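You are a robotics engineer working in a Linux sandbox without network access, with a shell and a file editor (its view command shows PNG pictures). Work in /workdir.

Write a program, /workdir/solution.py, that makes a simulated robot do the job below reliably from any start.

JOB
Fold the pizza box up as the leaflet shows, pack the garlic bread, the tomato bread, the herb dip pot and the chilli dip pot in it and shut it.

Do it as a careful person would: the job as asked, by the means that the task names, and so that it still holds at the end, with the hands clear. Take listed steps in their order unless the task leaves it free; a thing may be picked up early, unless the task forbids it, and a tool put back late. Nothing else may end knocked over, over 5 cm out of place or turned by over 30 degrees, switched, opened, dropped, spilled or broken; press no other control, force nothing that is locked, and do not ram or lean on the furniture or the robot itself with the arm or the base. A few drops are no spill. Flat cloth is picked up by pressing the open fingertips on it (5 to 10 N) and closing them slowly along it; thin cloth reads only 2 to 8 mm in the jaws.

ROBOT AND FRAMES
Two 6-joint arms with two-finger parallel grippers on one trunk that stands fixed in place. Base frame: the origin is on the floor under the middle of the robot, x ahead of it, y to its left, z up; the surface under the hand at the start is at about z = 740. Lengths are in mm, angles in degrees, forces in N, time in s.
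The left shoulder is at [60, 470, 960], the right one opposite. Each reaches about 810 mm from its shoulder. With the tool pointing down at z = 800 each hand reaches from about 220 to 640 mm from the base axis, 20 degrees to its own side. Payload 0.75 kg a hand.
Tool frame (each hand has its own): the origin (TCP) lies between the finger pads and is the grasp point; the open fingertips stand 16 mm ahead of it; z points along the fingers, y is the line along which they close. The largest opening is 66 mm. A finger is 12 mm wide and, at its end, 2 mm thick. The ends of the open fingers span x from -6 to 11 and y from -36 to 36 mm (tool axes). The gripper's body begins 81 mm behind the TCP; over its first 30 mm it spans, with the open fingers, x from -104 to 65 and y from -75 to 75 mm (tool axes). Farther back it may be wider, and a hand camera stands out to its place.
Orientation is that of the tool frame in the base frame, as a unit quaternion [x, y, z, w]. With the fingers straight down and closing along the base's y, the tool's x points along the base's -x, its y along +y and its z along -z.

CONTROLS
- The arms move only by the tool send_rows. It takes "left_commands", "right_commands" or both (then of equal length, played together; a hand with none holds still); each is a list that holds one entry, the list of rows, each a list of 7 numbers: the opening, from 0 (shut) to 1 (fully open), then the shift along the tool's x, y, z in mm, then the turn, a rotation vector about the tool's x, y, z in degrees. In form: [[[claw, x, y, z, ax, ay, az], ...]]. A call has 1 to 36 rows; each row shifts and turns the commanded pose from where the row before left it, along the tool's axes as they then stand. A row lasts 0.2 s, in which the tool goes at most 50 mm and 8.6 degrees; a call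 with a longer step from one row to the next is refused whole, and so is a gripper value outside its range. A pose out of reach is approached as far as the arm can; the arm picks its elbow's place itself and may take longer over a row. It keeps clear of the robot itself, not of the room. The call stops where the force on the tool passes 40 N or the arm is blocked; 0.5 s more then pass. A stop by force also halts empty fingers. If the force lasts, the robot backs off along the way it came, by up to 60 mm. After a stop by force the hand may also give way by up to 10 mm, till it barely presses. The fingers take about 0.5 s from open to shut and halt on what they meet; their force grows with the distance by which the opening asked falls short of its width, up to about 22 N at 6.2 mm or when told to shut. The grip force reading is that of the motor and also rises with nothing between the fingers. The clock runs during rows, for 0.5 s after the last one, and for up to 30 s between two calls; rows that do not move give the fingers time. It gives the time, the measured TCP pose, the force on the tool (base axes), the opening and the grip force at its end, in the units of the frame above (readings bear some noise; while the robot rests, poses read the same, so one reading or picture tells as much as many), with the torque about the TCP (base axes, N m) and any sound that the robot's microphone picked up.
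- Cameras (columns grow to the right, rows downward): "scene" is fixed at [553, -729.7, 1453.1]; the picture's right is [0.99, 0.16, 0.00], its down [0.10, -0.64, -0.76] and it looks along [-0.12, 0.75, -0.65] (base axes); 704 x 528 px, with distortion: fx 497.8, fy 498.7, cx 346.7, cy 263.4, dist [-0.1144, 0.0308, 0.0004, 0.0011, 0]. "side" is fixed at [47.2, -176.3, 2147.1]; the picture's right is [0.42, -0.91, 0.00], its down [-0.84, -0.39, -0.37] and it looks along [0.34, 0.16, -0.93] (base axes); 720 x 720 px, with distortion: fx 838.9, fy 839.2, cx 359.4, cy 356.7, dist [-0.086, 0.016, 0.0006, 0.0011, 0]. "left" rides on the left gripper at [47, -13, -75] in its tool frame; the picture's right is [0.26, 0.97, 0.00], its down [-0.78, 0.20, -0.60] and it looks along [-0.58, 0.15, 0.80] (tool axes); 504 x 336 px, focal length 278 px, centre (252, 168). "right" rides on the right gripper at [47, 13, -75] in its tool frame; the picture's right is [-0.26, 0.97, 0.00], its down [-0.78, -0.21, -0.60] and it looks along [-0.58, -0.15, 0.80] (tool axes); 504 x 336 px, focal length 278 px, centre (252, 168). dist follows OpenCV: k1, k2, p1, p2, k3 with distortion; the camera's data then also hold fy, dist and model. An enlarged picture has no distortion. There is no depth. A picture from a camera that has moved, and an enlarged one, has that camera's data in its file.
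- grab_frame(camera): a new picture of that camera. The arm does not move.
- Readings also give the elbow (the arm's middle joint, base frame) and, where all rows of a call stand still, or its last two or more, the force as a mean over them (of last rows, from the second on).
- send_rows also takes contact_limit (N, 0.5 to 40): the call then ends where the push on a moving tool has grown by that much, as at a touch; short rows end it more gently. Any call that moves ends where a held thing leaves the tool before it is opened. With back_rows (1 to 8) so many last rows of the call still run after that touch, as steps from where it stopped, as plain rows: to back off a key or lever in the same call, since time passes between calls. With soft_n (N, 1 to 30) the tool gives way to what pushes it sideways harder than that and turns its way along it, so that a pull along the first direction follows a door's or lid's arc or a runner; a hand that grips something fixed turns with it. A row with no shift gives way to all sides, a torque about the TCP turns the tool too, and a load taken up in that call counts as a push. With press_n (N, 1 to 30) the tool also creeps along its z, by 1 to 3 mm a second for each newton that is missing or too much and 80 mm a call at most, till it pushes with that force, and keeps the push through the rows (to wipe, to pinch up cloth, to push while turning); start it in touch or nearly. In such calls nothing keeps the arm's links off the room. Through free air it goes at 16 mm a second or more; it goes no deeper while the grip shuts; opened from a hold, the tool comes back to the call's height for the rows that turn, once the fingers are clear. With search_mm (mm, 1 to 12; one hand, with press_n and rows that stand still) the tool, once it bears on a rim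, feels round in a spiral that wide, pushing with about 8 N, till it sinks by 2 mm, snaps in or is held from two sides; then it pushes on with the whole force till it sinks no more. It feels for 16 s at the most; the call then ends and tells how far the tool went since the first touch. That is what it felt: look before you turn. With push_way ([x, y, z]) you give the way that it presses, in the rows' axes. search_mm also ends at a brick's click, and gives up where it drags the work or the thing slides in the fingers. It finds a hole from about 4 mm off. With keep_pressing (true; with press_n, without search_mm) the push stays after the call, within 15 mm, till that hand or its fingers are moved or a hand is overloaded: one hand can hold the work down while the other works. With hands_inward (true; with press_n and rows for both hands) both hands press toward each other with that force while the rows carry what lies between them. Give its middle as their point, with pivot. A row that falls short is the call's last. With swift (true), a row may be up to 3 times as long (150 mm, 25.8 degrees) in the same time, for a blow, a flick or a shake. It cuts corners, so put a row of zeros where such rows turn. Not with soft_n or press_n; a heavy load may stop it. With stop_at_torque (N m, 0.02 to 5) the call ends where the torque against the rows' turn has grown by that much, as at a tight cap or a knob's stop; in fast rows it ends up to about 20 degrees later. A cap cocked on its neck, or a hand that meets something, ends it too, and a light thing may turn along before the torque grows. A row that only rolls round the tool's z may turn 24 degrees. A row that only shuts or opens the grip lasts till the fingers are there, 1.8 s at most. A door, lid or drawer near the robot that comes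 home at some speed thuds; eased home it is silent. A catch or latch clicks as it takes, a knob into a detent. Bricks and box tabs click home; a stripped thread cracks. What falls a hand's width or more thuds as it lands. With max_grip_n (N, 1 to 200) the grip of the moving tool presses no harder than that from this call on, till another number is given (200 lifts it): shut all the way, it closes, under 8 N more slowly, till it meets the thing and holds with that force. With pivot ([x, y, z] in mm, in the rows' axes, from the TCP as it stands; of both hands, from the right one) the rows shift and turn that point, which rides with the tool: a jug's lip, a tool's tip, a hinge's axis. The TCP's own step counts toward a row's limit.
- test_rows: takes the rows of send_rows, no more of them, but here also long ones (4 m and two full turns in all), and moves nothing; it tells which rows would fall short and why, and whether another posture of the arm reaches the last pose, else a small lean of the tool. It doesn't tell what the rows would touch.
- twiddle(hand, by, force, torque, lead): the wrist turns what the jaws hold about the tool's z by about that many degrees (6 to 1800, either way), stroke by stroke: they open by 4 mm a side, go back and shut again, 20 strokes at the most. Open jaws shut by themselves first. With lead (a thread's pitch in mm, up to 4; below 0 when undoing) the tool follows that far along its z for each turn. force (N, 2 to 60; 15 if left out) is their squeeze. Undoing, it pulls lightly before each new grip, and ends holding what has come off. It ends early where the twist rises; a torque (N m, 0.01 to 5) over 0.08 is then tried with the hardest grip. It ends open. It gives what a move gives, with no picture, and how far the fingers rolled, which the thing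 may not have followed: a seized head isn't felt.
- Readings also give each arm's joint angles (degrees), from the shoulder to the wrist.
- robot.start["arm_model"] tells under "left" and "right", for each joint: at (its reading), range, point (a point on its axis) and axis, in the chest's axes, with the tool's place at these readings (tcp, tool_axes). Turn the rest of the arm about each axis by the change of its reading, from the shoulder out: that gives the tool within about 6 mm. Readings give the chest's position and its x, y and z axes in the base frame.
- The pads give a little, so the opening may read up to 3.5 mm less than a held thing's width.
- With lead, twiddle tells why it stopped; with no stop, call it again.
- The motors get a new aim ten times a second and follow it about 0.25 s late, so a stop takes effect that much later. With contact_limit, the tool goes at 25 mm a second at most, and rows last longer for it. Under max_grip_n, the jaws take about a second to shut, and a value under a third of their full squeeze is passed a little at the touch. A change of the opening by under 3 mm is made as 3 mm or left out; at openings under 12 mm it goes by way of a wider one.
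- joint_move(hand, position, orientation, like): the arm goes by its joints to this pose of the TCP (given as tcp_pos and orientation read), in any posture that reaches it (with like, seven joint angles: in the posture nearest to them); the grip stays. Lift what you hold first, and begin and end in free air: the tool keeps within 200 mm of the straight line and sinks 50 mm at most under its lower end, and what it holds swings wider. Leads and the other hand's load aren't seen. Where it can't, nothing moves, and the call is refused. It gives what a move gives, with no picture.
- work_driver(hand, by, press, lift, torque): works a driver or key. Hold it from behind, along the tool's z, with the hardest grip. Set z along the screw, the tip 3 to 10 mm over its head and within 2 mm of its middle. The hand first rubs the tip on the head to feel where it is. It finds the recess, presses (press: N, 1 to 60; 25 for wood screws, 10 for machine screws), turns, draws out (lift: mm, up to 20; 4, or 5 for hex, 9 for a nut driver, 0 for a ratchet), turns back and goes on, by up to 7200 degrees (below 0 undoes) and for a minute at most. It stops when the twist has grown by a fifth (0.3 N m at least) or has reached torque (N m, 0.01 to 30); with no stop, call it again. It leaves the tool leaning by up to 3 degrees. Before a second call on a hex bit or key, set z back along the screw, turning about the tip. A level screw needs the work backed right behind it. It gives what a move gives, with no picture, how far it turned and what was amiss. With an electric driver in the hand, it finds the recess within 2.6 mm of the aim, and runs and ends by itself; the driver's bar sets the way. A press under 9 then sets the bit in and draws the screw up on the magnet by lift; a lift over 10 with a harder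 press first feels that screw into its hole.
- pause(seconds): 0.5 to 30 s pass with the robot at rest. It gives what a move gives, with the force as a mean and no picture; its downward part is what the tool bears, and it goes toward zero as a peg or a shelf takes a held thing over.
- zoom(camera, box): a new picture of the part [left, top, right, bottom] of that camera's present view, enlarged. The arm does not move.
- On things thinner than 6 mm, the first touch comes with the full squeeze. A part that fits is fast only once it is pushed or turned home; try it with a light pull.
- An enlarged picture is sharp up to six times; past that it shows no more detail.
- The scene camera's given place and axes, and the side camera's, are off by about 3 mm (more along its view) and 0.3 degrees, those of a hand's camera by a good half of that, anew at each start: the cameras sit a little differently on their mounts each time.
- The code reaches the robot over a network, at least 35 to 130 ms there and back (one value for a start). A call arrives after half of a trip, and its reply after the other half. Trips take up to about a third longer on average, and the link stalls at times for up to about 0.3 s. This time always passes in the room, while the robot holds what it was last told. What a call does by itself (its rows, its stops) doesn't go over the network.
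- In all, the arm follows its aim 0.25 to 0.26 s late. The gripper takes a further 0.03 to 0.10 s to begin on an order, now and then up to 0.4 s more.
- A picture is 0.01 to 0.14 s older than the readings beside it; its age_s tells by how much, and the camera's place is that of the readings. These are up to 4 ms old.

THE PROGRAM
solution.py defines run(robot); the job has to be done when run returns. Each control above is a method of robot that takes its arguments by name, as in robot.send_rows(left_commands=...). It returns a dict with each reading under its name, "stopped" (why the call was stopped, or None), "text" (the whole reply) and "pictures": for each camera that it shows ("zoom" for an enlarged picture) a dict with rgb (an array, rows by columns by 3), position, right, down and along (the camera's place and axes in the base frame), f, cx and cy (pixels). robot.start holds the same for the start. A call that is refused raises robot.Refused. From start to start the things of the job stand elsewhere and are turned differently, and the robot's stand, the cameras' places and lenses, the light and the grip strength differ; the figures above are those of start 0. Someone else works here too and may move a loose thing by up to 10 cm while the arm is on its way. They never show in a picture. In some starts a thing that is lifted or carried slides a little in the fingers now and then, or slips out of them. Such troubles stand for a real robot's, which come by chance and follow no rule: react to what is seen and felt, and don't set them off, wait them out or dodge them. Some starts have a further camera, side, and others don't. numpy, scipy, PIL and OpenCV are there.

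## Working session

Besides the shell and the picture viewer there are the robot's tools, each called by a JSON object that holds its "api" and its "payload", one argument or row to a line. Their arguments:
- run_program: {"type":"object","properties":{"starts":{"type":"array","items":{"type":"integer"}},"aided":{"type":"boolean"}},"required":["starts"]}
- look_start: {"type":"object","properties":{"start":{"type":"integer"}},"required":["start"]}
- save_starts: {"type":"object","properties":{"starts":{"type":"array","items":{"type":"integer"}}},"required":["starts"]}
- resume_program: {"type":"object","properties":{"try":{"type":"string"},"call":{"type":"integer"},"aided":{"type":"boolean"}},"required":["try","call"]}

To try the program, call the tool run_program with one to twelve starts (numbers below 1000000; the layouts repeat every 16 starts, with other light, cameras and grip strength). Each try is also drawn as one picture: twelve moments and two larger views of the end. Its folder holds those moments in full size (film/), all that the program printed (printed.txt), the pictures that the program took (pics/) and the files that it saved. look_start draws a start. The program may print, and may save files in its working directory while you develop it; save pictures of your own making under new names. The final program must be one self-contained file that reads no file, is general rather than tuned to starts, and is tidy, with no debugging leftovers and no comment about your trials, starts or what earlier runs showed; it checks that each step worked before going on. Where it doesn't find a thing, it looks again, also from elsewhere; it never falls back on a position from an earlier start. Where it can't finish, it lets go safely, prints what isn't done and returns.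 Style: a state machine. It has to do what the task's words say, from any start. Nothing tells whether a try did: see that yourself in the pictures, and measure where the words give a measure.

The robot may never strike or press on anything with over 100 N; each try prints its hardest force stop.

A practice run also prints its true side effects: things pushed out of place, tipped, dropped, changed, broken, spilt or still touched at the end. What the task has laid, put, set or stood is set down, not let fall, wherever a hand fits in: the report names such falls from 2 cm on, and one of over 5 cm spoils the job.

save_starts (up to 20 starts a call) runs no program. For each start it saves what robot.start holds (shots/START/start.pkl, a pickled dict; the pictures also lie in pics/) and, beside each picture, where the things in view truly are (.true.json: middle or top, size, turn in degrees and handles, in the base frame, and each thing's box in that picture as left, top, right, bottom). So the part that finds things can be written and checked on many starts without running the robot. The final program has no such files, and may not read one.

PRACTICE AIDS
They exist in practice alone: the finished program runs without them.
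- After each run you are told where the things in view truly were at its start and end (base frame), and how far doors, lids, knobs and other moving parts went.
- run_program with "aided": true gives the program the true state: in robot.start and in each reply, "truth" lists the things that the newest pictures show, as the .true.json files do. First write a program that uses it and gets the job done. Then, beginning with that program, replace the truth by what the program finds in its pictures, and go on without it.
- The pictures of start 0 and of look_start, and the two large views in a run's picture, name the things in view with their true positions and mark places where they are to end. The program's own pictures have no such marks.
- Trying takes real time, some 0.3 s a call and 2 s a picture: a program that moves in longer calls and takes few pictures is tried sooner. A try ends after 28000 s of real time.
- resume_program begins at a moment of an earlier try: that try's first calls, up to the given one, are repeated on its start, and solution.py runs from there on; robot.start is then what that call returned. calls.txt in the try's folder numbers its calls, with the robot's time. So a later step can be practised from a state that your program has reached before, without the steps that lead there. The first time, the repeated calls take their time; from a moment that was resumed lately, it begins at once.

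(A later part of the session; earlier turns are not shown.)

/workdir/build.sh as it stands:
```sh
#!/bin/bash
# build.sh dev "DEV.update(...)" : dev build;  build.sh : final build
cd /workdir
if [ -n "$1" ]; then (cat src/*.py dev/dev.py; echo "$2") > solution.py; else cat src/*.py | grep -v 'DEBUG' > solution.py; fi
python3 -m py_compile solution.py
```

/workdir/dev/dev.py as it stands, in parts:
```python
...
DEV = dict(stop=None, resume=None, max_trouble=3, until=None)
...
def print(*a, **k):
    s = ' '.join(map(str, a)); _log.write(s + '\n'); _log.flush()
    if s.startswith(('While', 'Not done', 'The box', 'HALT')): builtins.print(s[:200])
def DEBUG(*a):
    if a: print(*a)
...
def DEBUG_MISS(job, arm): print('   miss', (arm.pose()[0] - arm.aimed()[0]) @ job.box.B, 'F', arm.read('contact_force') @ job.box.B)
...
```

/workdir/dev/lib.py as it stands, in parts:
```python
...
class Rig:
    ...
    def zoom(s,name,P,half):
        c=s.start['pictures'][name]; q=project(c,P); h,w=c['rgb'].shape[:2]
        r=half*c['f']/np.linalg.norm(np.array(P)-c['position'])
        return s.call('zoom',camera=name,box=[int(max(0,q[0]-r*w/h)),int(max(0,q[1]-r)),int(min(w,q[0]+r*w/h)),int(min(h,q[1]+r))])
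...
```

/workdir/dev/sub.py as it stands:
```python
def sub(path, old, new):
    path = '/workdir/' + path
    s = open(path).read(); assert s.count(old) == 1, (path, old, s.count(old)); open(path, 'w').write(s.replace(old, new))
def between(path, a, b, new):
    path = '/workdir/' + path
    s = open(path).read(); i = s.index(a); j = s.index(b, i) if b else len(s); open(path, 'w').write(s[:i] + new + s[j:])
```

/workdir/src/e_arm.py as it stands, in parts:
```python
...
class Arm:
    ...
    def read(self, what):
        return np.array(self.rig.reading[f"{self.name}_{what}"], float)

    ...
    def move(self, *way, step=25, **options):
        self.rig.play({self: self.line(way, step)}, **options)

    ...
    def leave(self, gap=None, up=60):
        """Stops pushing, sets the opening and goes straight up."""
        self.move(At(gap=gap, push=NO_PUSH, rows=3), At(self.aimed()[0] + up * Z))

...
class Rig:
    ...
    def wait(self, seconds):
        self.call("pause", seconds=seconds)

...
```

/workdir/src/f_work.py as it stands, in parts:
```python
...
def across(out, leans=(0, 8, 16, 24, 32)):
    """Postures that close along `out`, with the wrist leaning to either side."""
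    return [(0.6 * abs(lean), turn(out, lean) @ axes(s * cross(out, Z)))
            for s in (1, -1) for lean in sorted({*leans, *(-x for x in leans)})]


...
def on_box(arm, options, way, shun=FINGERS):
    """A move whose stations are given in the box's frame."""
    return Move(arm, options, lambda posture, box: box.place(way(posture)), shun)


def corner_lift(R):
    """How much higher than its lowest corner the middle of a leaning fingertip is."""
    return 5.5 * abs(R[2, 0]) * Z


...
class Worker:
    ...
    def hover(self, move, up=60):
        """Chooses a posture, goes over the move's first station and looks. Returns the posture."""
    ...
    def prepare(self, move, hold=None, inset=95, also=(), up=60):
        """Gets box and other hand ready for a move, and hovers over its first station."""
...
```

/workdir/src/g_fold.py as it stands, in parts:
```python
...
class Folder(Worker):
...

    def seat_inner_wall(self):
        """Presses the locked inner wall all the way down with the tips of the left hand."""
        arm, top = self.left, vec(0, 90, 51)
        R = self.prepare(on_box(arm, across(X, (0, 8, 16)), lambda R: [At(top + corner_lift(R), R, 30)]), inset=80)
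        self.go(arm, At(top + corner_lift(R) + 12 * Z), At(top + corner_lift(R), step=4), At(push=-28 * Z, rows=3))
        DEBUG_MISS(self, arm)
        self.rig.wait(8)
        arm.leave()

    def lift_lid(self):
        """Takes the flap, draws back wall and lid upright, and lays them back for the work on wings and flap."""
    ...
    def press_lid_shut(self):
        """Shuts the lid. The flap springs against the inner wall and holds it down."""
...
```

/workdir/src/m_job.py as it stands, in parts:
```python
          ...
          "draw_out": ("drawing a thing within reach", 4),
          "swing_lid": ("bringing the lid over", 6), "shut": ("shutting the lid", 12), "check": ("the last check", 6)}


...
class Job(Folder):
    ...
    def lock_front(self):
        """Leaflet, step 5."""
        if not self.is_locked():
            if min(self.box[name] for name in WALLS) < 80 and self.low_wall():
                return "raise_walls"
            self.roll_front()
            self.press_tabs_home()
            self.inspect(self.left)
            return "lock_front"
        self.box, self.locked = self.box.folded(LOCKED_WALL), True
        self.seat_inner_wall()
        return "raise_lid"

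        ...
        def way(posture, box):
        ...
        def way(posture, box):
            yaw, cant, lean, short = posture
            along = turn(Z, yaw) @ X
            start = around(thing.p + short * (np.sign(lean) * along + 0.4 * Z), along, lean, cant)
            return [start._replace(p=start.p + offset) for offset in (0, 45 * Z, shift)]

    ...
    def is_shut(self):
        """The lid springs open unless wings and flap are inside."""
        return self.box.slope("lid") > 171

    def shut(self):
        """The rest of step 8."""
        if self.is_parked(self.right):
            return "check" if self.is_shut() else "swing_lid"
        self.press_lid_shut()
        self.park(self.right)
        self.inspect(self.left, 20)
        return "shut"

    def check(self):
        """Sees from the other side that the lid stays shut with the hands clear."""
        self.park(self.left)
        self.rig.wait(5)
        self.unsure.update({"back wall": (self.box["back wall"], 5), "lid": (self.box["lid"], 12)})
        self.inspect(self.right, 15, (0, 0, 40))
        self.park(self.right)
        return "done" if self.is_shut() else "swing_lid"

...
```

```bash
cd /workdir && cat > solution.py <<'EOF'
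import numpy as np
from scipy.spatial.transform import Rotation
def run(robot):
    def tell(tag, r):
        t = robot.grab_frame(camera="left")
        print(tag, np.round(r["left_tcp_pos"], 1), np.round(r["left_contact_force"]), [(x["name"][10:], x.get("middle"), {k: v for k, v in x.items() if "turn" in k}) for x in t["truth"] if x["name"][10:] in ("wall top", "inner wall", "")])
    r = robot.start
    R = Rotation.from_quat(r["left_orientation"]).as_matrix()
    print(np.round(R, 2))
    def go(*ds):
        return robot.send_rows(left_commands=[[[30 / 66, *(R.T @ np.array(d, float)).tolist(), 0, 0, 0] for d in ds]])
    tell("pressed", r)
    robot.zoom(camera="left", box=[150, 100, 400, 300])
    for k in range(3):
        tell("up", go(*[(0, 0, 6)] * 4, (0, -2, 0)))
        tell("down", go(*[(0, 0, -4)] * 6, (0, 0, 0)))
    tell("up", go(*[(0, 0, 6)] * 6))
EOF
```

```text
(no output)
```

{"api": "resume_program", "payload": {
  "try": "149_start266",
  "call": 405,
  "aided": true
}}

```text
start 266: the program ran to its end; ended at 915 s after 16 calls; force stops 1, the hardest at 45 N; side effects: none; picture: runs/151_start266/film.png
truly, at the start (base frame, mm): pizza box middle [397.0, 153.0, 741.0], turned -175.0 degrees; garlic bread middle [433.0, 509.0, 750.0], turned -121.0 degrees; pizza box inside top [397.0, 152.0, 743.0], turned -175.0 degrees; tomato bread middle [650.0, 405.0, 750.0], turned -75.0 degrees; herb dip pot middle [345.0, -288.0, 751.0], turned -86.0 degrees; chilli dip pot middle [631.0, -300.0, 751.0], turned -127.0 degrees; pizza box right lid wing middle [313.0, -95.0, 741.0], turned to 0.0 degrees (shut 90.0, open 0.0); pizza box lid middle [418.0, -82.0, 741.0], turned to 0.0 degrees (shut 90.0, open 0.0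); pizza box right back ear middle [293.0, 23.0, 741.0], turned to 0.0 degrees (shut 90.0, open 0.0); pizza box back wall middle [408.0, 33.0, 741.0], turned to -0.0 degrees (shut 90.0, open 0.0); pizza box lid flap middle [428.0, -192.0, 741.0], turned to 0.0 degrees (shut 90.0, open 0.0); pizza box front wall middle [386.0, 274.0, 741.0], turned to -0.0 degrees (shut 90.0, open 0.0); pizza box wall top middle [384.0, 301.0, 741.0], turned to -0.0 degrees (shut 90.0, open 0.0); pizza box inner wall middle [381.0, 328.0, 741.0], turned to 0.0 degrees (shut 90.0, open 0.0); pizza box left lid wing middle [524.0, -76.0, 741.0], turned to 0.0 degrees (shut 90.0, open 0.0); pizza box left front ear middle [501.0, 286.0, 741.0], turned to -0.0 degrees (shut 90.0, open 0.0)
truly, at the end (base frame, mm): pizza box middle [379.0, 151.0, 742.0], turned -180.0 degrees; garlic bread middle [433.0, 509.0, 750.0], turned -121.0 degrees; pizza box inside top [379.0, 149.0, 743.0], turned -180.0 degrees; tomato bread middle [650.0, 405.0, 750.0], turned -75.0 degrees; herb dip pot middle [345.0, -288.0, 751.0], turned -86.0 degrees; chilli dip pot middle [631.0, -300.0, 751.0], turned -127.0 degrees; pizza box wall top middle [379.0, 244.0, 790.0], turned to 89.9 degrees (shut 90.0, open 0.0); pizza box inner wall middle [379.0, 240.0, 766.0], turned to 89.3 degrees (shut 90.0, open 0.0); pizza box front wall middle [379.0, 248.0, 766.0], turned to 89.4 degrees (shut 90.0, open 0.0); pizza box right side middle [287.0, 151.0, 766.0], turned to 89.3 degrees (shut 90.0, open 0.0); pizza box left side middle [471.0, 151.0, 766.0], turned to 89.3 degrees (shut 90.0, open 0.0); pizza box right back ear middle [314.0, 57.0, 766.0], turned to 89.0 degrees (shut 90.0, open 0.0); pizza box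 left back ear middle [444.0, 56.0, 766.0], turned to 87.1 degrees (shut 90.0, open 0.0); pizza box back wall middle [379.0, 30.0, 742.0], turned to -0.0 degrees (shut 90.0, open 0.0); pump barrel middle [355.0, -492.0, 794.0], turned -90.0 degrees; pump plunger middle [355.0, -438.0, 811.0], turned -90.0 degrees
truly, parts that move: pizza box right lid wing turns from 90 (shut) to 0 (open) degrees: 0 at the start, 0 to 0.2 on the way, 0.2 at the end; pizza box lid turns from 90 (shut) to 0 (open) degrees: 0 at the start, 0 to 0.1 on the way, 0.1 at the end; pizza box right back ear turns from 90 (shut) to 0 (open) degrees: 0 at the start, 0 to 89.1 on the way, 89 at the end; pizza box back wall turns from 90 (shut) to 0 (open) degrees: -0 at the start, -0.4 to -0 on the way, -0 at the end; pizza box lid flap turns from 90 (shut) to 0 (open) degrees: 0 at the start, 0 to 0 on the way, 0 at the end; pizza box front wall turns from 90 (shut) to 0 (open) degrees: -0 at the start, -0 to 90.5 on the way, 89.4 at the end; pizza box wall top turns from 90 (shut) to 0 (open) degrees: -0 at the start, -0 to 90 on the way, 89.9 at the end; pizza box inner wall turns from 90 (shut) to 0 (open) degrees: 0 at the start, 0 to 99.3 on the way, 89.3 at the end
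[[ 0.03  1.   -0.  ]
 [ 1.   -0.03 -0.01]
 [-0.01  0.   -1.  ]]
pressed [388.4 226.2 806.8] [ 0. -1. 26.] [('', None, {}), ('wall top', None, {}), ('inner wall', None, {})]
up [377.7 234.6 807.9] [ 3. -2.  2.] [('', None, {}), ('wall top', None, {}), ('inner wall', None, {})]
down [378.8 233.6 807. ] [-1.  1.  5.] [('', None, {}), ('wall top', None, {}), ('inner wall', None, {})]
up [377.3 235.  823.8] [ 0. -0. -3.] [('', None, {}), ('wall top', None, {}), ('inner wall', None, {})]
down [383.4 230.5 811. ] [0. 0. 2.] [('', None, {}), ('wall top', None, {}), ('inner wall', None, {})]
up [377.6 233.2 823.6] [ 0.  0. -2.] [('', None, {}), ('wall top', None, {}), ('inner wall', None, {})]
down [382.7 229.  811.2] [-0.  0.  2.] [('', None, {}), ('wall top', None, {}), ('inner wall', None, {})]
up [377.6 232.6 834.2] [ 0.  0. -3.] [('', None, {}), ('wall top', None, {}), ('inner wall', None, {})]
```

```bash
cd /workdir && cat > solution.py <<'EOF'
def run(robot):
    robot.grab_frame(camera="scene")
EOF
sed -n 294,438p src/g_fold.py
```

```text
    def lift_lid(self):
        """Takes the flap, draws back wall and lid upright, and lays them back for the work on wings and flap."""
        arm = self.right

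        def holding(R, wall, lid, pull=0, r=19):
            return At(on_lid(wall, lid, 183) + r * heading(60, -Y)[0], turn(X, 30) @ R, 0, pull * heading(wall + lid, -Y)[0])

        def way(R):
            wall, lid = self.box["back wall"], self.box["lid"]
            edge = on_lid(wall, lid, 183) + 38.3 * heading(wall + lid + max(self.box["flap"], 16), -Y)[0]
            return [At(edge + vec(0, 7, -8), turn(X, 20) @ R, 28), holding(R, wall, lid, r=28), holding(R, wall, lid)] + [
                holding(R, *stage) for stage in ((20, 3, 2), (40, 5, 4), (62, 8, 7), (82, 10, 10)) if stage[0] > wall + 5]

        R = self.prepare(on_box(arm, across(Y, (0, 8, 16)), way, TOUCHING), "floor from the front")
        around, standing, deeper, *rising = way(R)
        self.go(arm, around)
        arm.settle(1.5)
        self.unsure.update({"flap": (20, 15)})
        arm.grip(0, max_grip_n=200)
        self.go(arm, standing, step=6)
        self.go(arm, At(gap=13, rows=3), deeper._replace(gap=13, rows=3))
        self.pinch(arm, "the flap")
        self.unsure.update({"back wall": (20, 20), "lid": (0, 10), "flap": (5, 15)})
        self.go(arm, *rising, step=12)
        DEBUG_SNAP(self, "lid up")
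        self.pinch(arm, "the flap")
        self.go(arm, *(holding(R, *stage) for stage in ((62, 8, 4), (40, 5, 3), (20, 3, 3), (0, 0, 3))), step=12)
        arm.move(At(push=-5 * Z))
        self.box, self.unsure = as_held(self.box, "lid"), {"flap": (25, 15)}
        self.hold("lid")
        arm.leave(30)

    def prop_lid(self, hold):
        """Lifts the lid by its near wing, so that it stays far enough off the table for a hand to get under it."""
        arm = self.right

        def holding(posture, wall, lid, pull=0):
            roll, follow = posture
            return At(on_lid(wall, lid, 60, -20) - 83 * X, turn(X, 18 - follow * (wall + lid)) @ turn(Y, roll) @ axes(Y), 0,
                      pull * heading(wall + lid, -Y)[0])

        def way(posture):
            wall = self.box["back wall"]
            return [holding(posture, wall, self.box["lid"])._replace(gap=30)] + [
                holding(posture, *stage) for stage in ((22, 3, 3), (42, 5, 6), (66, 6, 8)) if stage[0] > wall]

        options = [(20 * (0.7 - follow) + abs(roll - 6) / 4, (roll, follow)) for roll in (6, -3, -10) for follow in (0.7, 0.55, 0.4)]
        posture = self.prepare(on_box(arm, options, way, TOUCHING), hold)
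        DEBUG("   prop", posture)
        self.go(arm, way(posture)[0])
        self.pinch(arm, "the wing")
        self.unsure.update({"back wall": (20, 12), "lid": (0, 6), "near wing": (92, 8)})
        self.go(arm, *way(posture)[1:], step=10)
        DEBUG_SNAP(self, "propping")
        self.rig.wait(8)
        self.go(arm, holding(posture, 48, 4, 3), holding(posture, 32, 1), step=10)
        DEBUG_SNAP(self, "lowered")
        arm.leave(30)

    def closing_moves(self):
        """The right hand pushing the lid up and over from below, and the left one keeping the box in place."""
        def pushing(wall, lid, s, lean, gap, force=0):
            return At(on_lid(wall, lid, s, 2.5) - heading(lean)[0] * gap / 2, turn(X, lean) @ axes(X), gap, force * Y)

        def under(_):
            wall = min(self.box.slope("lid"), 40)
            stages = [(18, 1, 165, 64, 0), (28, 4, 165, 68, 0), (45, 10, 150, 70, 0), (58, 15, 115, 72, 20),
                      (68, 17, 80, 72, 50, 1), (78, 18, 60, 72, 66, 3), (90, 18, 57, 72, 66, 5)]
            first = pushing(max(wall - 5, 4), 0, 168, np.interp(wall, [9, 18], [50, 66]), 0)
            return [At(first.p + vec(0, -50, 60), turn(X, 50) @ axes(X), 0), At(first.p + vec(0, -38, 3), first.R, 0),
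                    first] + [pushing(*stage) for stage in stages if stage[0] > wall]

        def over(_):
            return [pushing(*stage) for stage in ((90, 38, 54, 62, 66, 6), (90, 55, 52, 50, 66, 6), (90, 66, 54, 42, 66, 3))]

        def stopping(R):
            return [At(vec(0, 93, 27), R, 28)] + [
                At(vec(0, 98.5, z) + heading(180 - lean)[0] * gap / 2, turn(X, -lean) @ R, gap, -force * Y)
                for lean, gap, z, force in ((0, 26, 32, 3), (20, 40, 34, 5), (40, 50, 36, 5), (60, 40, 36, 5), (60, 28, 36, 5))]

        return (on_box(self.left, across(Y, (0,)), stopping, TOUCHING),
                on_box(self.right, [(0, None)], under, TOUCHING), on_box(self.right, [(0, None)], over, TOUCHING))

    def bring_lid_over(self):
        """Pushes the back wall up and the lid over till its wings have entered the box."""
        left, right, (stopping, under, over) = self.left, self.right, self.closing_moves()
        R = self.prepare(stopping, inset=100, also=(under, over))
        pinching, *stop = stopping.way(R, self.box)
        left.move(pinching)
        self.pinch(left, "the front wall", DOUBLE_WALL)
        left.move(At(push=-6 * Z))
        high, low, *rising = under.way(None, self.box)
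        self.swing(right, high, 130)
        right.move(low)
        self.unsure.update({"back wall": (50, 25), "lid": (20, 20)})
        right.move(*rising, step=8)
        DEBUG_SNAP(self, "wall up")
        left.move(stop[0]._replace(rows=4), *stop[1:])
        for station in over.way(None, self.box):
            self.rig.play({right: right.line([station], 8), left: left.line([At(push=-station.push)])})
        away = At(stop[-1].p + 36 * self.box.V + 10 * Z, push=NO_PUSH)
        self.rig.play({right: right.line([At(push=NO_PUSH)]), left: left.line([away])})
        DEBUG_SNAP(self, "ajar")
        self.box = self.box.folded({"back wall": 89, "lid": 62})
        self.unsure.update({"back wall": (89, 3), "lid": (62, 10)})

    def tucking_move(self):
        """One finger on the lid takes it down while the other tucks the flap in behind the front wall."""
        def forked(R, slope, s, lean, gap, back=0, down=0):
            tip = on_lid(89, 91 - slope, s, 2)
            return At(tip + heading(-lean)[0] * gap / 2, turn(X, -lean) @ R, gap, -back * Y - down * Z)

        def way(R):
            slope = max(180 - self.box.slope("lid"), 15)
            s = np.interp(self.box["flap"], [35, 70], [174, 159])
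            return [forked(R, *stage) for stage in (
                (slope + 4, s, 20, 60), ((slope + 15) / 2, s, 20, 58), (15, s, 20, 56), (15, 153, 27, 46, 1),
                (14, 147, 34, 36, 2), (8, 146, 38, 34, 2, 1), (7, 149, 12, 44, 0, 1), (6, 149, 8, OPEN, 0, 2),
                (0, 149, 8, OPEN, 0, 5))]

        return on_box(self.left, across(Y, (0, 8)), way, TOUCHING)

    def back_up_lid(self):
        """Puts the right hand behind a lid that stands ajar, so that the box cannot slide away."""
        behind = self.closing_moves()[2].way(None, self.box)[-1]._replace(push=NO_PUSH)
        self.swing(self.right, behind._replace(p=behind.p + self.box.B @ vec(0, -50, 40)))
        self.unsure.update({"back wall": (88, 4), "lid": (max(self.box["lid"], 60), 10)})
        self.right.move(behind, step=8)

    def press_lid_shut(self):
        """Shuts the lid. The flap springs against the inner wall and holds it down."""
        arm, move = self.left, self.tucking_move()
        posture = self.hover(move, 40)
        if self.box.slope("lid") < 138:
            self.unsure.update({"back wall": (60, 25), "lid": (35, 20), "near wing": (90, 12), "far wing": (90, 12)})
            raise Trouble("the wings have not entered the box")
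        stations = move.way(posture, self.box)
        self.unsure.update({"back wall": (87, 4), "lid": (90, 15), "flap": (85, 15)})
        arm.move(*(station._replace(rows=5) for station in stations[:6]), step=5)
        DEBUG_TELL(self, "tuck", arm, (0, 60, 60), 110)
        arm.move(*(station._replace(rows=4) for station in stations[6:]), At(push=-7 * Z, rows=3), step=5)
        self.rig.wait(8)
        self.right.move(At(self.right.aimed()[0] + self.box.B @ vec(0, -40, 40), push=NO_PUSH))
        arm.move(At(push=NO_PUSH, rows=3), At(arm.aimed()[0] + 120 * Z), step=8)
        DEBUG_SNAP(self, "let go")
```

{"api": "resume_program", "payload": {
  "try": "149_start266",
  "call": 693
}}

```text
start 266: the program ran to its end; ended at 1498 s after 1 calls; force stops 0; side effects: none; picture: runs/152_start266/film.png
truly, at the start (base frame, mm): pizza box middle [397.0, 153.0, 741.0], turned -175.0 degrees; garlic bread middle [433.0, 509.0, 750.0], turned -121.0 degrees; pizza box inside top [397.0, 152.0, 743.0], turned -175.0 degrees; tomato bread middle [650.0, 405.0, 750.0], turned -75.0 degrees; herb dip pot middle [345.0, -288.0, 751.0], turned -86.0 degrees; chilli dip pot middle [631.0, -300.0, 751.0], turned -127.0 degrees; pizza box right lid wing middle [313.0, -95.0, 741.0], turned to 0.0 degrees (shut 90.0, open 0.0); pizza box lid middle [418.0, -82.0, 741.0], turned to 0.0 degrees (shut 90.0, open 0.0); pizza box right back ear middle [293.0, 23.0, 741.0], turned to 0.0 degrees (shut 90.0, open 0.0); pizza box back wall middle [408.0, 33.0, 741.0], turned to -0.0 degrees (shut 90.0, open 0.0); pizza box lid flap middle [428.0, -192.0, 741.0], turned to 0.0 degrees (shut 90.0, open 0.0); pizza box front wall middle [386.0, 274.0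, 741.0], turned to -0.0 degrees (shut 90.0, open 0.0); pizza box wall top middle [384.0, 301.0, 741.0], turned to -0.0 degrees (shut 90.0, open 0.0); pizza box inner wall middle [381.0, 328.0, 741.0], turned to 0.0 degrees (shut 90.0, open 0.0); pizza box left lid wing middle [524.0, -76.0, 741.0], turned to 0.0 degrees (shut 90.0, open 0.0); pizza box left front ear middle [501.0, 286.0, 741.0], turned to -0.0 degrees (shut 90.0, open 0.0)
truly, at the end (base frame, mm): pizza box middle [378.0, 127.0, 741.0], turned 180.0 degrees; garlic bread middle [413.0, 158.0, 753.0], turned 180.0 degrees; pizza box inside top [378.0, 126.0, 743.0], turned 180.0 degrees; tomato bread middle [344.0, 156.0, 753.0], turned 0.0 degrees; herb dip pot middle [415.0, 78.0, 754.0], turned 4.0 degrees; chilli dip pot middle [345.0, 76.0, 754.0], turned -37.0 degrees; pizza box wall top middle [379.0, 221.0, 790.0], turned to 79.0 degrees (shut 90.0, open 0.0); pizza box inner wall middle [379.0, 217.0, 767.0], turned to 100.0 degrees (shut 90.0, open 0.0); pizza box front wall middle [379.0, 224.0, 766.0], turned to 89.5 degrees (shut 90.0, open 0.0); pizza box left side middle [470.0, 127.0, 766.0], turned to 88.8 degrees (shut 90.0, open 0.0); pizza box right side middle [286.0, 128.0, 766.0], turned to 88.8 degrees (shut 90.0, open 0.0); pizza box left back ear middle [443.0, 33.0, 766.0], turned to 87.7 degrees (shut 90.0, open 0.0); pizza box right back ear middle [313.0, 34.0, 766.0], turned to 88.6 degrees (shut 90.0, open 0.0); pump barrel middle [355.0, -492.0, 794.0], turned -90.0 degrees; pump barrel middle [355.0, -382.0, 794.0], turned -90.0 degrees; pump plunger middle [355.0, -438.0, 811.0], turned -90.0 degrees
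truly, parts that move: pizza box right lid wing turns from 90 (shut) to 0 (open) degrees: 0 at the start, 0 to 169.5 on the way, 93.3 at the end; pizza box lid turns from 90 (shut) to 0 (open) degrees: 0 at the start, -11.5 to 12 on the way, -1.7 at the end; pizza box right back ear turns from 90 (shut) to 0 (open) degrees: 0 at the start, 0 to 89.2 on the way, 88.6 at the end; pizza box back wall turns from 90 (shut) to 0 (open) degrees: -0 at the start, -0.1 to 85.1 on the way, 21.7 at the end; pizza box lid flap turns from 90 (shut) to 0 (open) degrees: 0 at the start, -26 to 126 on the way, 73.9 at the end; pizza box front wall turns from 90 (shut) to 0 (open) degrees: -0 at the start, -0 to 89.8 on the way, 89.5 at the end; pizza box wall top turns from 90 (shut) to 0 (open) degrees: -0 at the start, -0 to 87.8 on the way, 79 at the end; pizza box inner wall turns from 90 (shut) to 0 (open) degrees: 0 at the start, 0 to 100 on the way, 100 at the end
```

```bash
cd /workdir && python3 - <<'EOF'
exec(open('/workdir/dev/sub.py').read())
between('src/g_fold.py','    def seat_inner_wall(self):','    def lift_lid(self):','''    def seating_move(self):
        """The tips of the left hand on the double wall's top."""
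        return on_box(self.left, across(X, (0, 8, 16)), lambda R: [At(vec(0, 90, 51) + corner_lift(R), R, 30)])

    def seat_inner_wall(self, posture):
        """Presses the locked inner wall all the way down."""
        arm, top = self.left, self.seating_move().way(posture, self.box)[0]
        arm.move(At(top.p + 12 * Z), At(top.p, step=4), At(push=-28 * Z, rows=3))
        DEBUG_MISS(self, arm)
        self.rig.wait(8)
        arm.leave()

''')
sub('src/m_job.py','        self.seat_inner_wall()\n','        self.seat_inner_wall(self.prepare(self.seating_move(), inset=80))\n')
sub('src/m_job.py','return "check" if self.is_shut() else "swing_lid"\n        self.press_lid_shut()','return "firm_up" if self.is_shut() else "swing_lid"\n        self.press_lid_shut()')
sub('src/m_job.py','''    def check(self):
''','''    def firm_up(self):
        """Each pinch of the front wall has worked the tabs up a little, so they are pressed home once more."""
        self.seat_inner_wall(self.hover(self.seating_move()))
        return "check"

    def check(self):
''')
sub('src/m_job.py','''"shut": ("shutting the lid", 12), "check": ("the last check", 6)}''','''"shut": ("shutting the lid", 12),
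          "firm_up": ("pressing the tabs home once more", 6), "check": ("the last check", 6)}''')
EOF
sed -n 280,300p src/g_fold.py; grep -H "== shut\|== check" runs/142_start*/log.txt | cut -c1-70; cat dev/dev.py | grep -n "resume" 
```

```text
        left.leave(50)
        if self.rig.clicks > clicks:
            self.box = self.box.folded({"wall top": 86, "inner wall": 94})
            self.unsure = {"front wall": (88, 6)}

    def seating_move(self):
        """The tips of the left hand on the double wall's top."""
        return on_box(self.left, across(X, (0, 8, 16)), lambda R: [At(vec(0, 90, 51) + corner_lift(R), R, 30)])

    def seat_inner_wall(self, posture):
        """Presses the locked inner wall all the way down."""
        arm, top = self.left, self.seating_move().way(posture, self.box)[0]
        arm.move(At(top.p + 12 * Z), At(top.p, step=4), At(push=-28 * Z, rows=3))
        DEBUG_MISS(self, arm)
        self.rig.wait(8)
        arm.leave()

    def lift_lid(self):
        """Takes the flap, draws back wall and lid upright, and lays them back for the work on wings and flap."""
        arm = self.right

runs/142_start244/log.txt:== shut @845 t=1807 real=1192
runs/142_start244/log.txt:== shut @856 t=1845 real=1218
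runs/142_start244/log.txt:== check @856 t=1845 real=1218
runs/142_start5002/log.txt:== shut @697 t=1522 real=970
runs/142_start5002/log.txt:== shut @708 t=1561 real=998
runs/142_start5002/log.txt:== check @708 t=1561 real=998
runs/142_start5009/log.txt:== shut @739 t=1552 real=1055
runs/142_start5009/log.txt:== shut @750 t=1590 real=1081
runs/142_start5009/log.txt:== check @750 t=1590 real=1081
runs/142_start5042/log.txt:== shut @766 t=1640 real=1074
runs/142_start5042/log.txt:== shut @777 t=1678 real=1101
runs/142_start5042/log.txt:== check @777 t=1678 real=1101
runs/142_start5042/log.txt:== check @791 t=1716 real=1120
runs/142_start5042/log.txt:== check @804 t=1750 real=1138
runs/142_start5042/log.txt:== check @817 t=1786 real=1156
runs/142_start5049/log.txt:== shut @801 t=1692 real=1152
runs/142_start5049/log.txt:== shut @812 t=1730 real=1179
runs/142_start5049/log.txt:== check @812 t=1730 real=1179
runs/142_start5089/log.txt:== shut @700 t=1488 real=996
runs/142_start5089/log.txt:== shut @711 t=1526 real=1022
runs/142_start5089/log.txt:== check @711 t=1526 real=1022
runs/142_start5089/log.txt:== check @725 t=1564 real=1041
runs/142_start5098/log.txt:== shut @729 t=1586 real=1075
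runs/142_start5098/log.txt:== shut @740 t=1625 real=1105
runs/142_start5098/log.txt:== check @740 t=1625 real=1105
runs/142_start5098/log.txt:== check @754 t=1664 real=1124
5:DEV = dict(stop=None, resume=None, max_trouble=3, until=None)
92:    if DEV['resume']:
94:        if isinstance(DEV['resume'], list):
98:            DEV['resume'] = min(DEV['resume'], key=far)
99:        run, n = DEV['resume']; print('resume', run, n)
131:    if DEV.get('auto') and robot.start['time_s'] < 1: DEV['resume'] = None
132:    if DEV['resume']: Job.__init__ = lambda self, robot: None
```

```bash
cd /workdir && sed -n 88,135p dev/dev.py; ./build.sh dev "DEV.update(resume=('142_start5089', 700), max_trouble=99)"
```

```text
    for k, v in list(globals().items()):
        if isinstance(v, type) and v.__module__ in (__name__, 'devmod', 'builtins') and k in ('Job', 'Folder', 'Worker', 'Rig', 'Arm', 'View', 'Box', 'Room', 'Thing'): v.__module__ = 'devmod'; setattr(m, k, v)
def DEBUG_START(job):
    DEV['t0'] = time.time(); DEV['troubles'] = 0
    if DEV['resume']:
        _reg(); robot = DEV['robot']
        if isinstance(DEV['resume'], list):
            def far(c):
                r = pickle.load(open(glob.glob(f'/workdir/runs/{c[0]}/state_{c[1]}.pkl')[0], 'rb'))[0].rig.reading
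                return abs(r['time_s'] - robot.start['time_s']) + sum(np.abs(np.subtract(r[k], robot.start[k])).sum() for k in ('left_tcp_pos', 'right_tcp_pos'))
            DEV['resume'] = min(DEV['resume'], key=far)
        run, n = DEV['resume']; print('resume', run, n)
        old, state, DEV['pics0'] = pickle.load(open(glob.glob(f'/workdir/runs/{run}/state_{n}.pkl')[0], 'rb'))
        job.just_found = False; job.__dict__.update(old.__dict__); job.rig.robot, job.rig.reading = robot, robot.start
        if not hasattr(job.rig, 'gains'): job.rig.gains = {c: colour_gain(cv2.imread(glob.glob(f'/workdir/runs/{run}')[0] + f'/pics/000_{c}.png')[..., ::-1]) for c in ('left', 'right', 'scene')}
        r = Room(); job.room.x, job.room.y, job.room.z = r.x, r.y, r.z
        if 'pre' in DEV: DEV['pre'](job)
        if 'exp' in DEV: DEV['exp'](job); raise _Halt
        return state
    DEV['pics0'] = {k: v for k, v in job.rig.robot.start['pictures'].items() if k in ('side', 'scene')}
    return 'survey'
def DEBUG_STATE(job, state):
    rig = job.rig; n = getattr(rig, 'n', 0)
    if n and state != 'find_things':
        _reg(); robot, rig.robot = rig.robot, None
        keep = [a.__dict__.pop('last', None) for a in rig.arms]; big = {k: job.room.__dict__.pop(k) for k in 'xyz'}
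        job.room.distance = job.room.distance.astype(np.float32); sc = job.scene; job.scene = sc.placed(sc.p, sc.R)
        for k in ('rgb', 'smooth', 'light', 'warm', 'hidden', 'card', 'table', 'evidence'): job.scene.__dict__.pop(k, None)
        pickle.dump((job, state, DEV['pics0']), open(f'state_{n}.pkl', 'wb')); rig.robot = robot; job.room.__dict__.update(big)
        for a, k in zip(rig.arms, keep): a.last = k
    print(f"== {state} @{n} t={rig.reading['time_s']:.0f} real={time.time() - DEV['t0']:.0f}", flush=True)
    if state == DEV['until']:
        if 'then' in DEV: DEV['then'](job)
        raise _Halt
def DEBUG_TROUBLE(job):
    print('   at', ' < '.join(f.name for f in traceback.extract_tb(sys.exc_info()[2])[:0:-1]))
    try: DEBUG_SNAP(job, 'trouble')
    except Exception as e: print(e)
    DEV['troubles'] += 1
    if DEV['troubles'] > DEV['max_trouble']: raise _Halt
_run = run
def run(robot):
    DEV['robot'] = robot
    if DEV.get('auto') and robot.start['time_s'] < 1: DEV['resume'] = None
    if DEV['resume']: Job.__init__ = lambda self, robot: None
    try: _run(robot)
    except _Halt: print('HALT')
    except Exception: print(traceback.format_exc()); raise
```

{"api": "resume_program", "payload": {
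  "try": "142_start5089",
  "call": 700
}}

```text
start 5089: the program ran to its end; ended at 1563 s after 22 calls; force stops 0; side effects: none; picture: runs/153_start5089/film.png
truly, at the start (base frame, mm): pizza box middle [366.0, 99.0, 741.0], turned 173.0 degrees; garlic bread middle [299.0, 477.0, 750.0], turned -86.0 degrees; pizza box inside top [366.0, 98.0, 743.0], turned 173.0 degrees; tomato bread middle [551.0, 505.0, 750.0], turned -66.0 degrees; herb dip pot middle [448.0, -315.0, 751.0], turned -81.0 degrees; chilli dip pot middle [648.0, -183.0, 751.0], turned -80.0 degrees; pizza box back wall middle [351.0, -20.0, 741.0], turned to -0.0 degrees (shut 90.0, open 0.0); pizza box lid middle [337.0, -135.0, 741.0], turned to 0.0 degrees (shut 90.0, open 0.0); pizza box inner wall middle [387.0, 273.0, 741.0], turned to 0.0 degrees (shut 90.0, open 0.0); pizza box left back ear middle [466.0, -34.0, 741.0], turned to 0.0 degrees (shut 90.0, open 0.0); pizza box right back ear middle [237.0, -6.0, 741.0], turned to 0.0 degrees (shut 90.0, open 0.0); pizza box wall top middle [384.0, 247.0, 741.0], turned to -0.0 degrees (shut 90.0, open 0.0); pizza box left lid wing middle [442.0, -151.0, 741.0], turned to 0.0 degrees (shut 90.0, open 0.0); pizza box right lid wing middle [232.0, -125.0, 741.0], turned to 0.0 degrees (shut 90.0, open 0.0); pizza box left front ear middle [495.0, 207.0, 741.0], turned to -0.0 degrees (shut 90.0, open 0.0); pizza box front wall middle [380.0, 219.0, 741.0], turned to -0.0 degrees (shut 90.0, open 0.0)
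truly, at the end (base frame, mm): pizza box middle [426.0, 127.0, 741.0], turned -179.0 degrees; garlic bread middle [458.0, 152.0, 753.0], turned -178.0 degrees; pizza box inside top [426.0, 125.0, 743.0], turned -179.0 degrees; tomato bread middle [390.0, 152.0, 753.0], turned 1.0 degrees; herb dip pot middle [463.0, 79.0, 754.0], turned -139.0 degrees; chilli dip pot middle [393.0, 73.0, 754.0], turned -19.0 degrees; pump barrel middle [355.0, -492.0, 794.0], turned -90.0 degrees; pump barrel middle [355.0, -382.0, 794.0], turned -90.0 degrees; pump plunger middle [355.0, -438.0, 811.0], turned -90.0 degrees; pump plunger middle [355.0, -548.0, 811.0], turned -90.0 degrees; pizza box wall top middle [424.0, 220.0, 789.0], turned to 90.9 degrees (shut 90.0, open 0.0); pizza box right front ear middle [361.0, 219.0, 766.0], turned to 89.6 degrees (shut 90.0, open 0.0); sauce jar middle [520.0, -545.0, 780.0], turned -93.0 degrees; pump lid middle [511.0, -416.0, 768.0], turned -86.0 degrees; pizza box front wall middle [424.0, 224.0, 766.0], turned to 89.4 degrees (shut 90.0, open 0.0); pizza box inner wall middle [424.0, 217.0, 766.0], turned to 88.2 degrees (shut 90.0, open 0.0)
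truly, parts that move: pizza box back wall turns from 90 (shut) to 0 (open) degrees: -0 at the start, -1.3 to 90.6 on the way, 87.5 at the end; pizza box lid turns from 90 (shut) to 0 (open) degrees: 0 at the start, -12.9 to 94.1 on the way, 93.5 at the end; pizza box inner wall turns from 90 (shut) to 0 (open) degrees: 0 at the start, -1.6 to 107.9 on the way, 88.2 at the end; pizza box left back ear turns from 90 (shut) to 0 (open) degrees: 0 at the start, -24.6 to 152.7 on the way, 89.4 at the end; pizza box right back ear turns from 90 (shut) to 0 (open) degrees: 0 at the start, -29.2 to 152.2 on the way, 89.5 at the end; pizza box wall top turns from 90 (shut) to 0 (open) degrees: -0 at the start, -0.1 to 97.5 on the way, 90.9 at the end; pizza box left lid wing turns from 90 (shut) to 0 (open) degrees: 0 at the start, 0 to 172 on the way, 101.9 at the end; pizza box right lid wing turns from 90 (shut) to 0 (open) degrees: 0 at the start, 0 to 171.2 on the way, 94.5 at the end
The box is folded, packed and shut.
```

```bash
cd /workdir && tail -14 runs/153_start5089/log.txt | cut -c1-160; python3 - <<'EOF'
import glob,cv2,numpy as np
ims=[]
for s in (265,269,267):
    fs=sorted(glob.glob(f'runs/149_start{s}/pics/*_right.png'))
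    print(s,[f[-13:-10] for f in fs[-8:]],[f[-12:-9] for f in sorted(glob.glob(f'runs/149_start{s}/pics/*_left.png'))[-22:]])
    ims.append(np.hstack([cv2.imread(f) for f in fs[-3:]]))
cv2.imwrite('/tmp/m.png',np.vstack(ims))
EOF
```

```text
resume 142_start5089 700
== shut @700 t=1488 real=0
  look 702 l 1.00/78 [425.6 127.    0.5] err  BW 90 lid 64
  look 711 l 0.86/216 [422.3 125.7   1.3] err  BW 90 lid 86 flap 114
== shut @711 t=1527 real=30
== firm_up @711 t=1527 real=30
  look 713 l 0.91/134 [425.4 124.7   1.3] err  
   miss [ 0.3 -0.6 -0.5] F [ 5.5 -3.  31.2]
== check @717 t=1544 real=40
  look 721 r 0.84/210 [423.8 123.9   1.5] err  BW 87 lid 90
The box is folded, packed and shut.
265 ['819', '820', '822', '824', '829', '845', '846', '889'] ['472', '646', '654', '731', '733', '737', '753', '754', '756', '758', '764', '779', '780', '786', '794', '807', '833', '849', '858', '860', '875', '884']
269 ['720', '725', '727', '729', '732', '748', '749', '791'] ['432', '536', '544', '627', '629', '632', '648', '649', '652', '654', '659', '675', '676', '682', '690', '703', '736', '752', '760', '762', '777', '787']
267 ['765', '766', '768', '770', '775', '791', '792', '835'] ['488', '661', '663', '666', '682', '683', '685', '687', '692', '710', '716', '718', '721', '737', '738', '753', '779', '795', '804', '806', '821', '831']
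```

View /tmp/m.png

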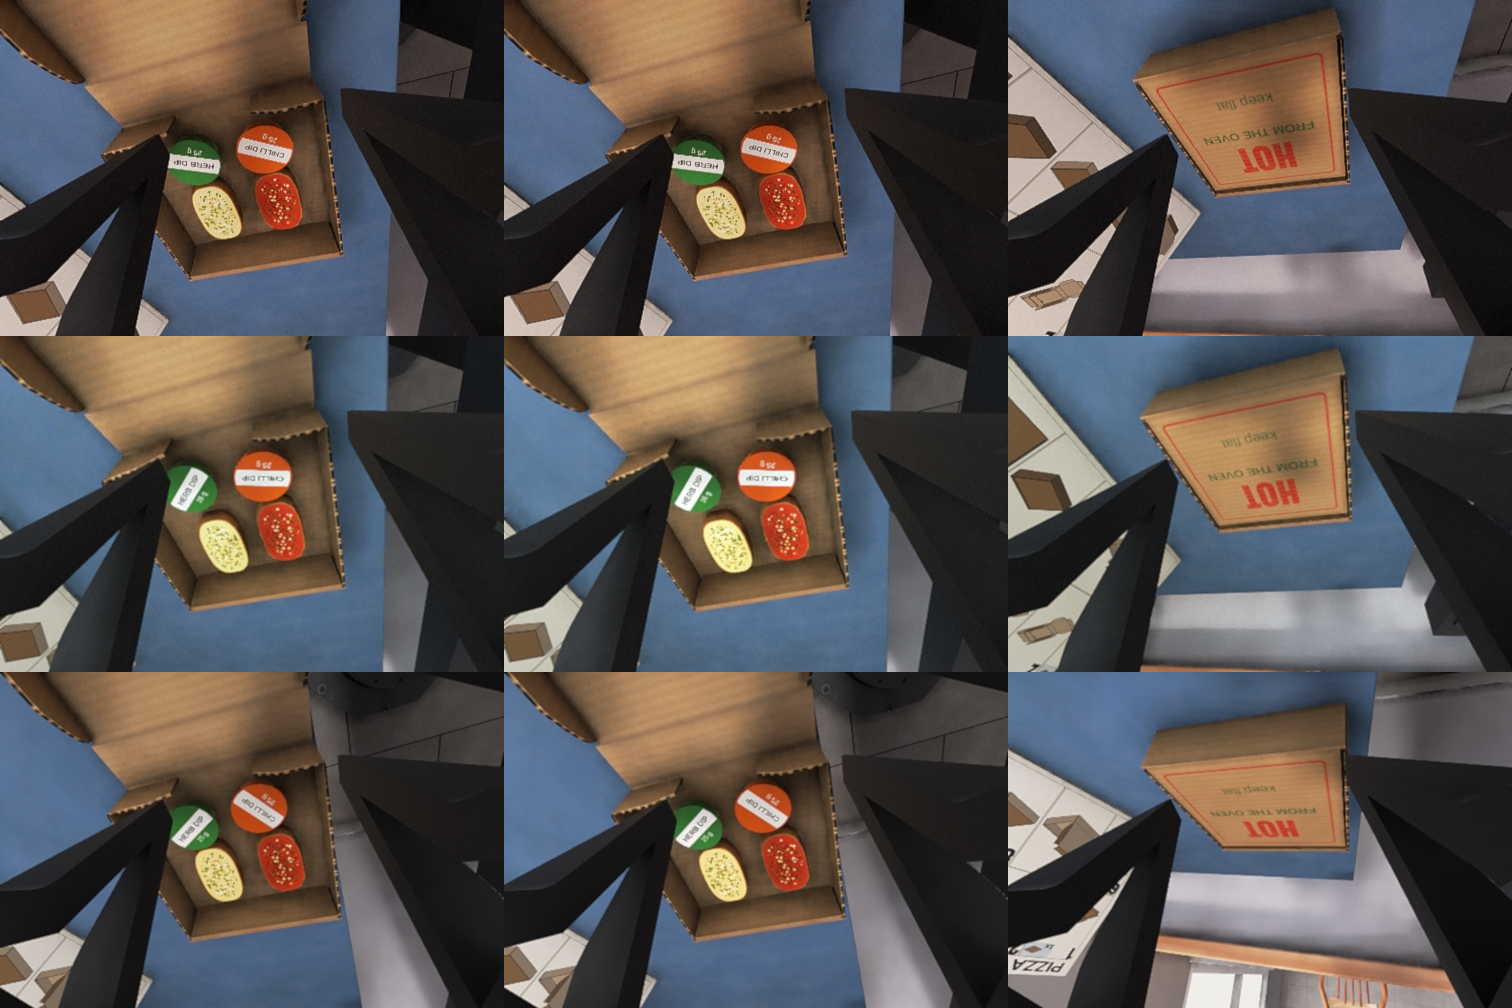

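```bash
cd /workdir && ./build.sh && grep -c "DEBUG\|open(\|pickle\|truth\|DEV" solution.py; rm -rf backup/src_154; cp -r src backup/src_154; cp solution.py backup/solution_154.py; diff backup/solution_149.py solution.py
```

```text
0
1665,1669c1665,1672
<     def seat_inner_wall(self):
<         """Presses the locked inner wall all the way down with the tips of the left hand."""
<         arm, top = self.left, vec(0, 90, 51)
<         R = self.prepare(on_box(arm, across(X, (0, 8, 16)), lambda R: [At(top + corner_lift(R), R, 30)]), inset=80)
<         self.go(arm, At(top + corner_lift(R) + 12 * Z), At(top + corner_lift(R), step=4), At(push=-28 * Z, rows=3))
---
>     def seating_move(self):
>         """The tips of the left hand on the double wall's top."""
>         return on_box(self.left, across(X, (0, 8, 16)), lambda R: [At(vec(0, 90, 51) + corner_lift(R), R, 30)])
> 
>     def seat_inner_wall(self, posture):
>         """Presses the locked inner wall all the way down."""
>         arm, top = self.left, self.seating_move().way(posture, self.box)[0]
>         arm.move(At(top.p + 12 * Z), At(top.p, step=4), At(push=-28 * Z, rows=3))
1826c1829,1830
<           "swing_lid": ("bringing the lid over", 6), "shut": ("shutting the lid", 12), "check": ("the last check", 6)}
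---
>           "swing_lid": ("bringing the lid over", 6), "shut": ("shutting the lid", 12),
>           "firm_up": ("pressing the tabs home once more", 6), "check": ("the last check", 6)}
1984c1988
<         self.seat_inner_wall()
---
>         self.seat_inner_wall(self.prepare(self.seating_move(), inset=80))
2214c2218
<             return "check" if self.is_shut() else "swing_lid"
---
>             return "firm_up" if self.is_shut() else "swing_lid"
2218a2223,2227
> 
>     def firm_up(self):
>         """Each pinch of the front wall has worked the tabs up a little, so they are pressed home once more."""
>         self.seat_inner_wall(self.hover(self.seating_move()))
>         return "check"
```

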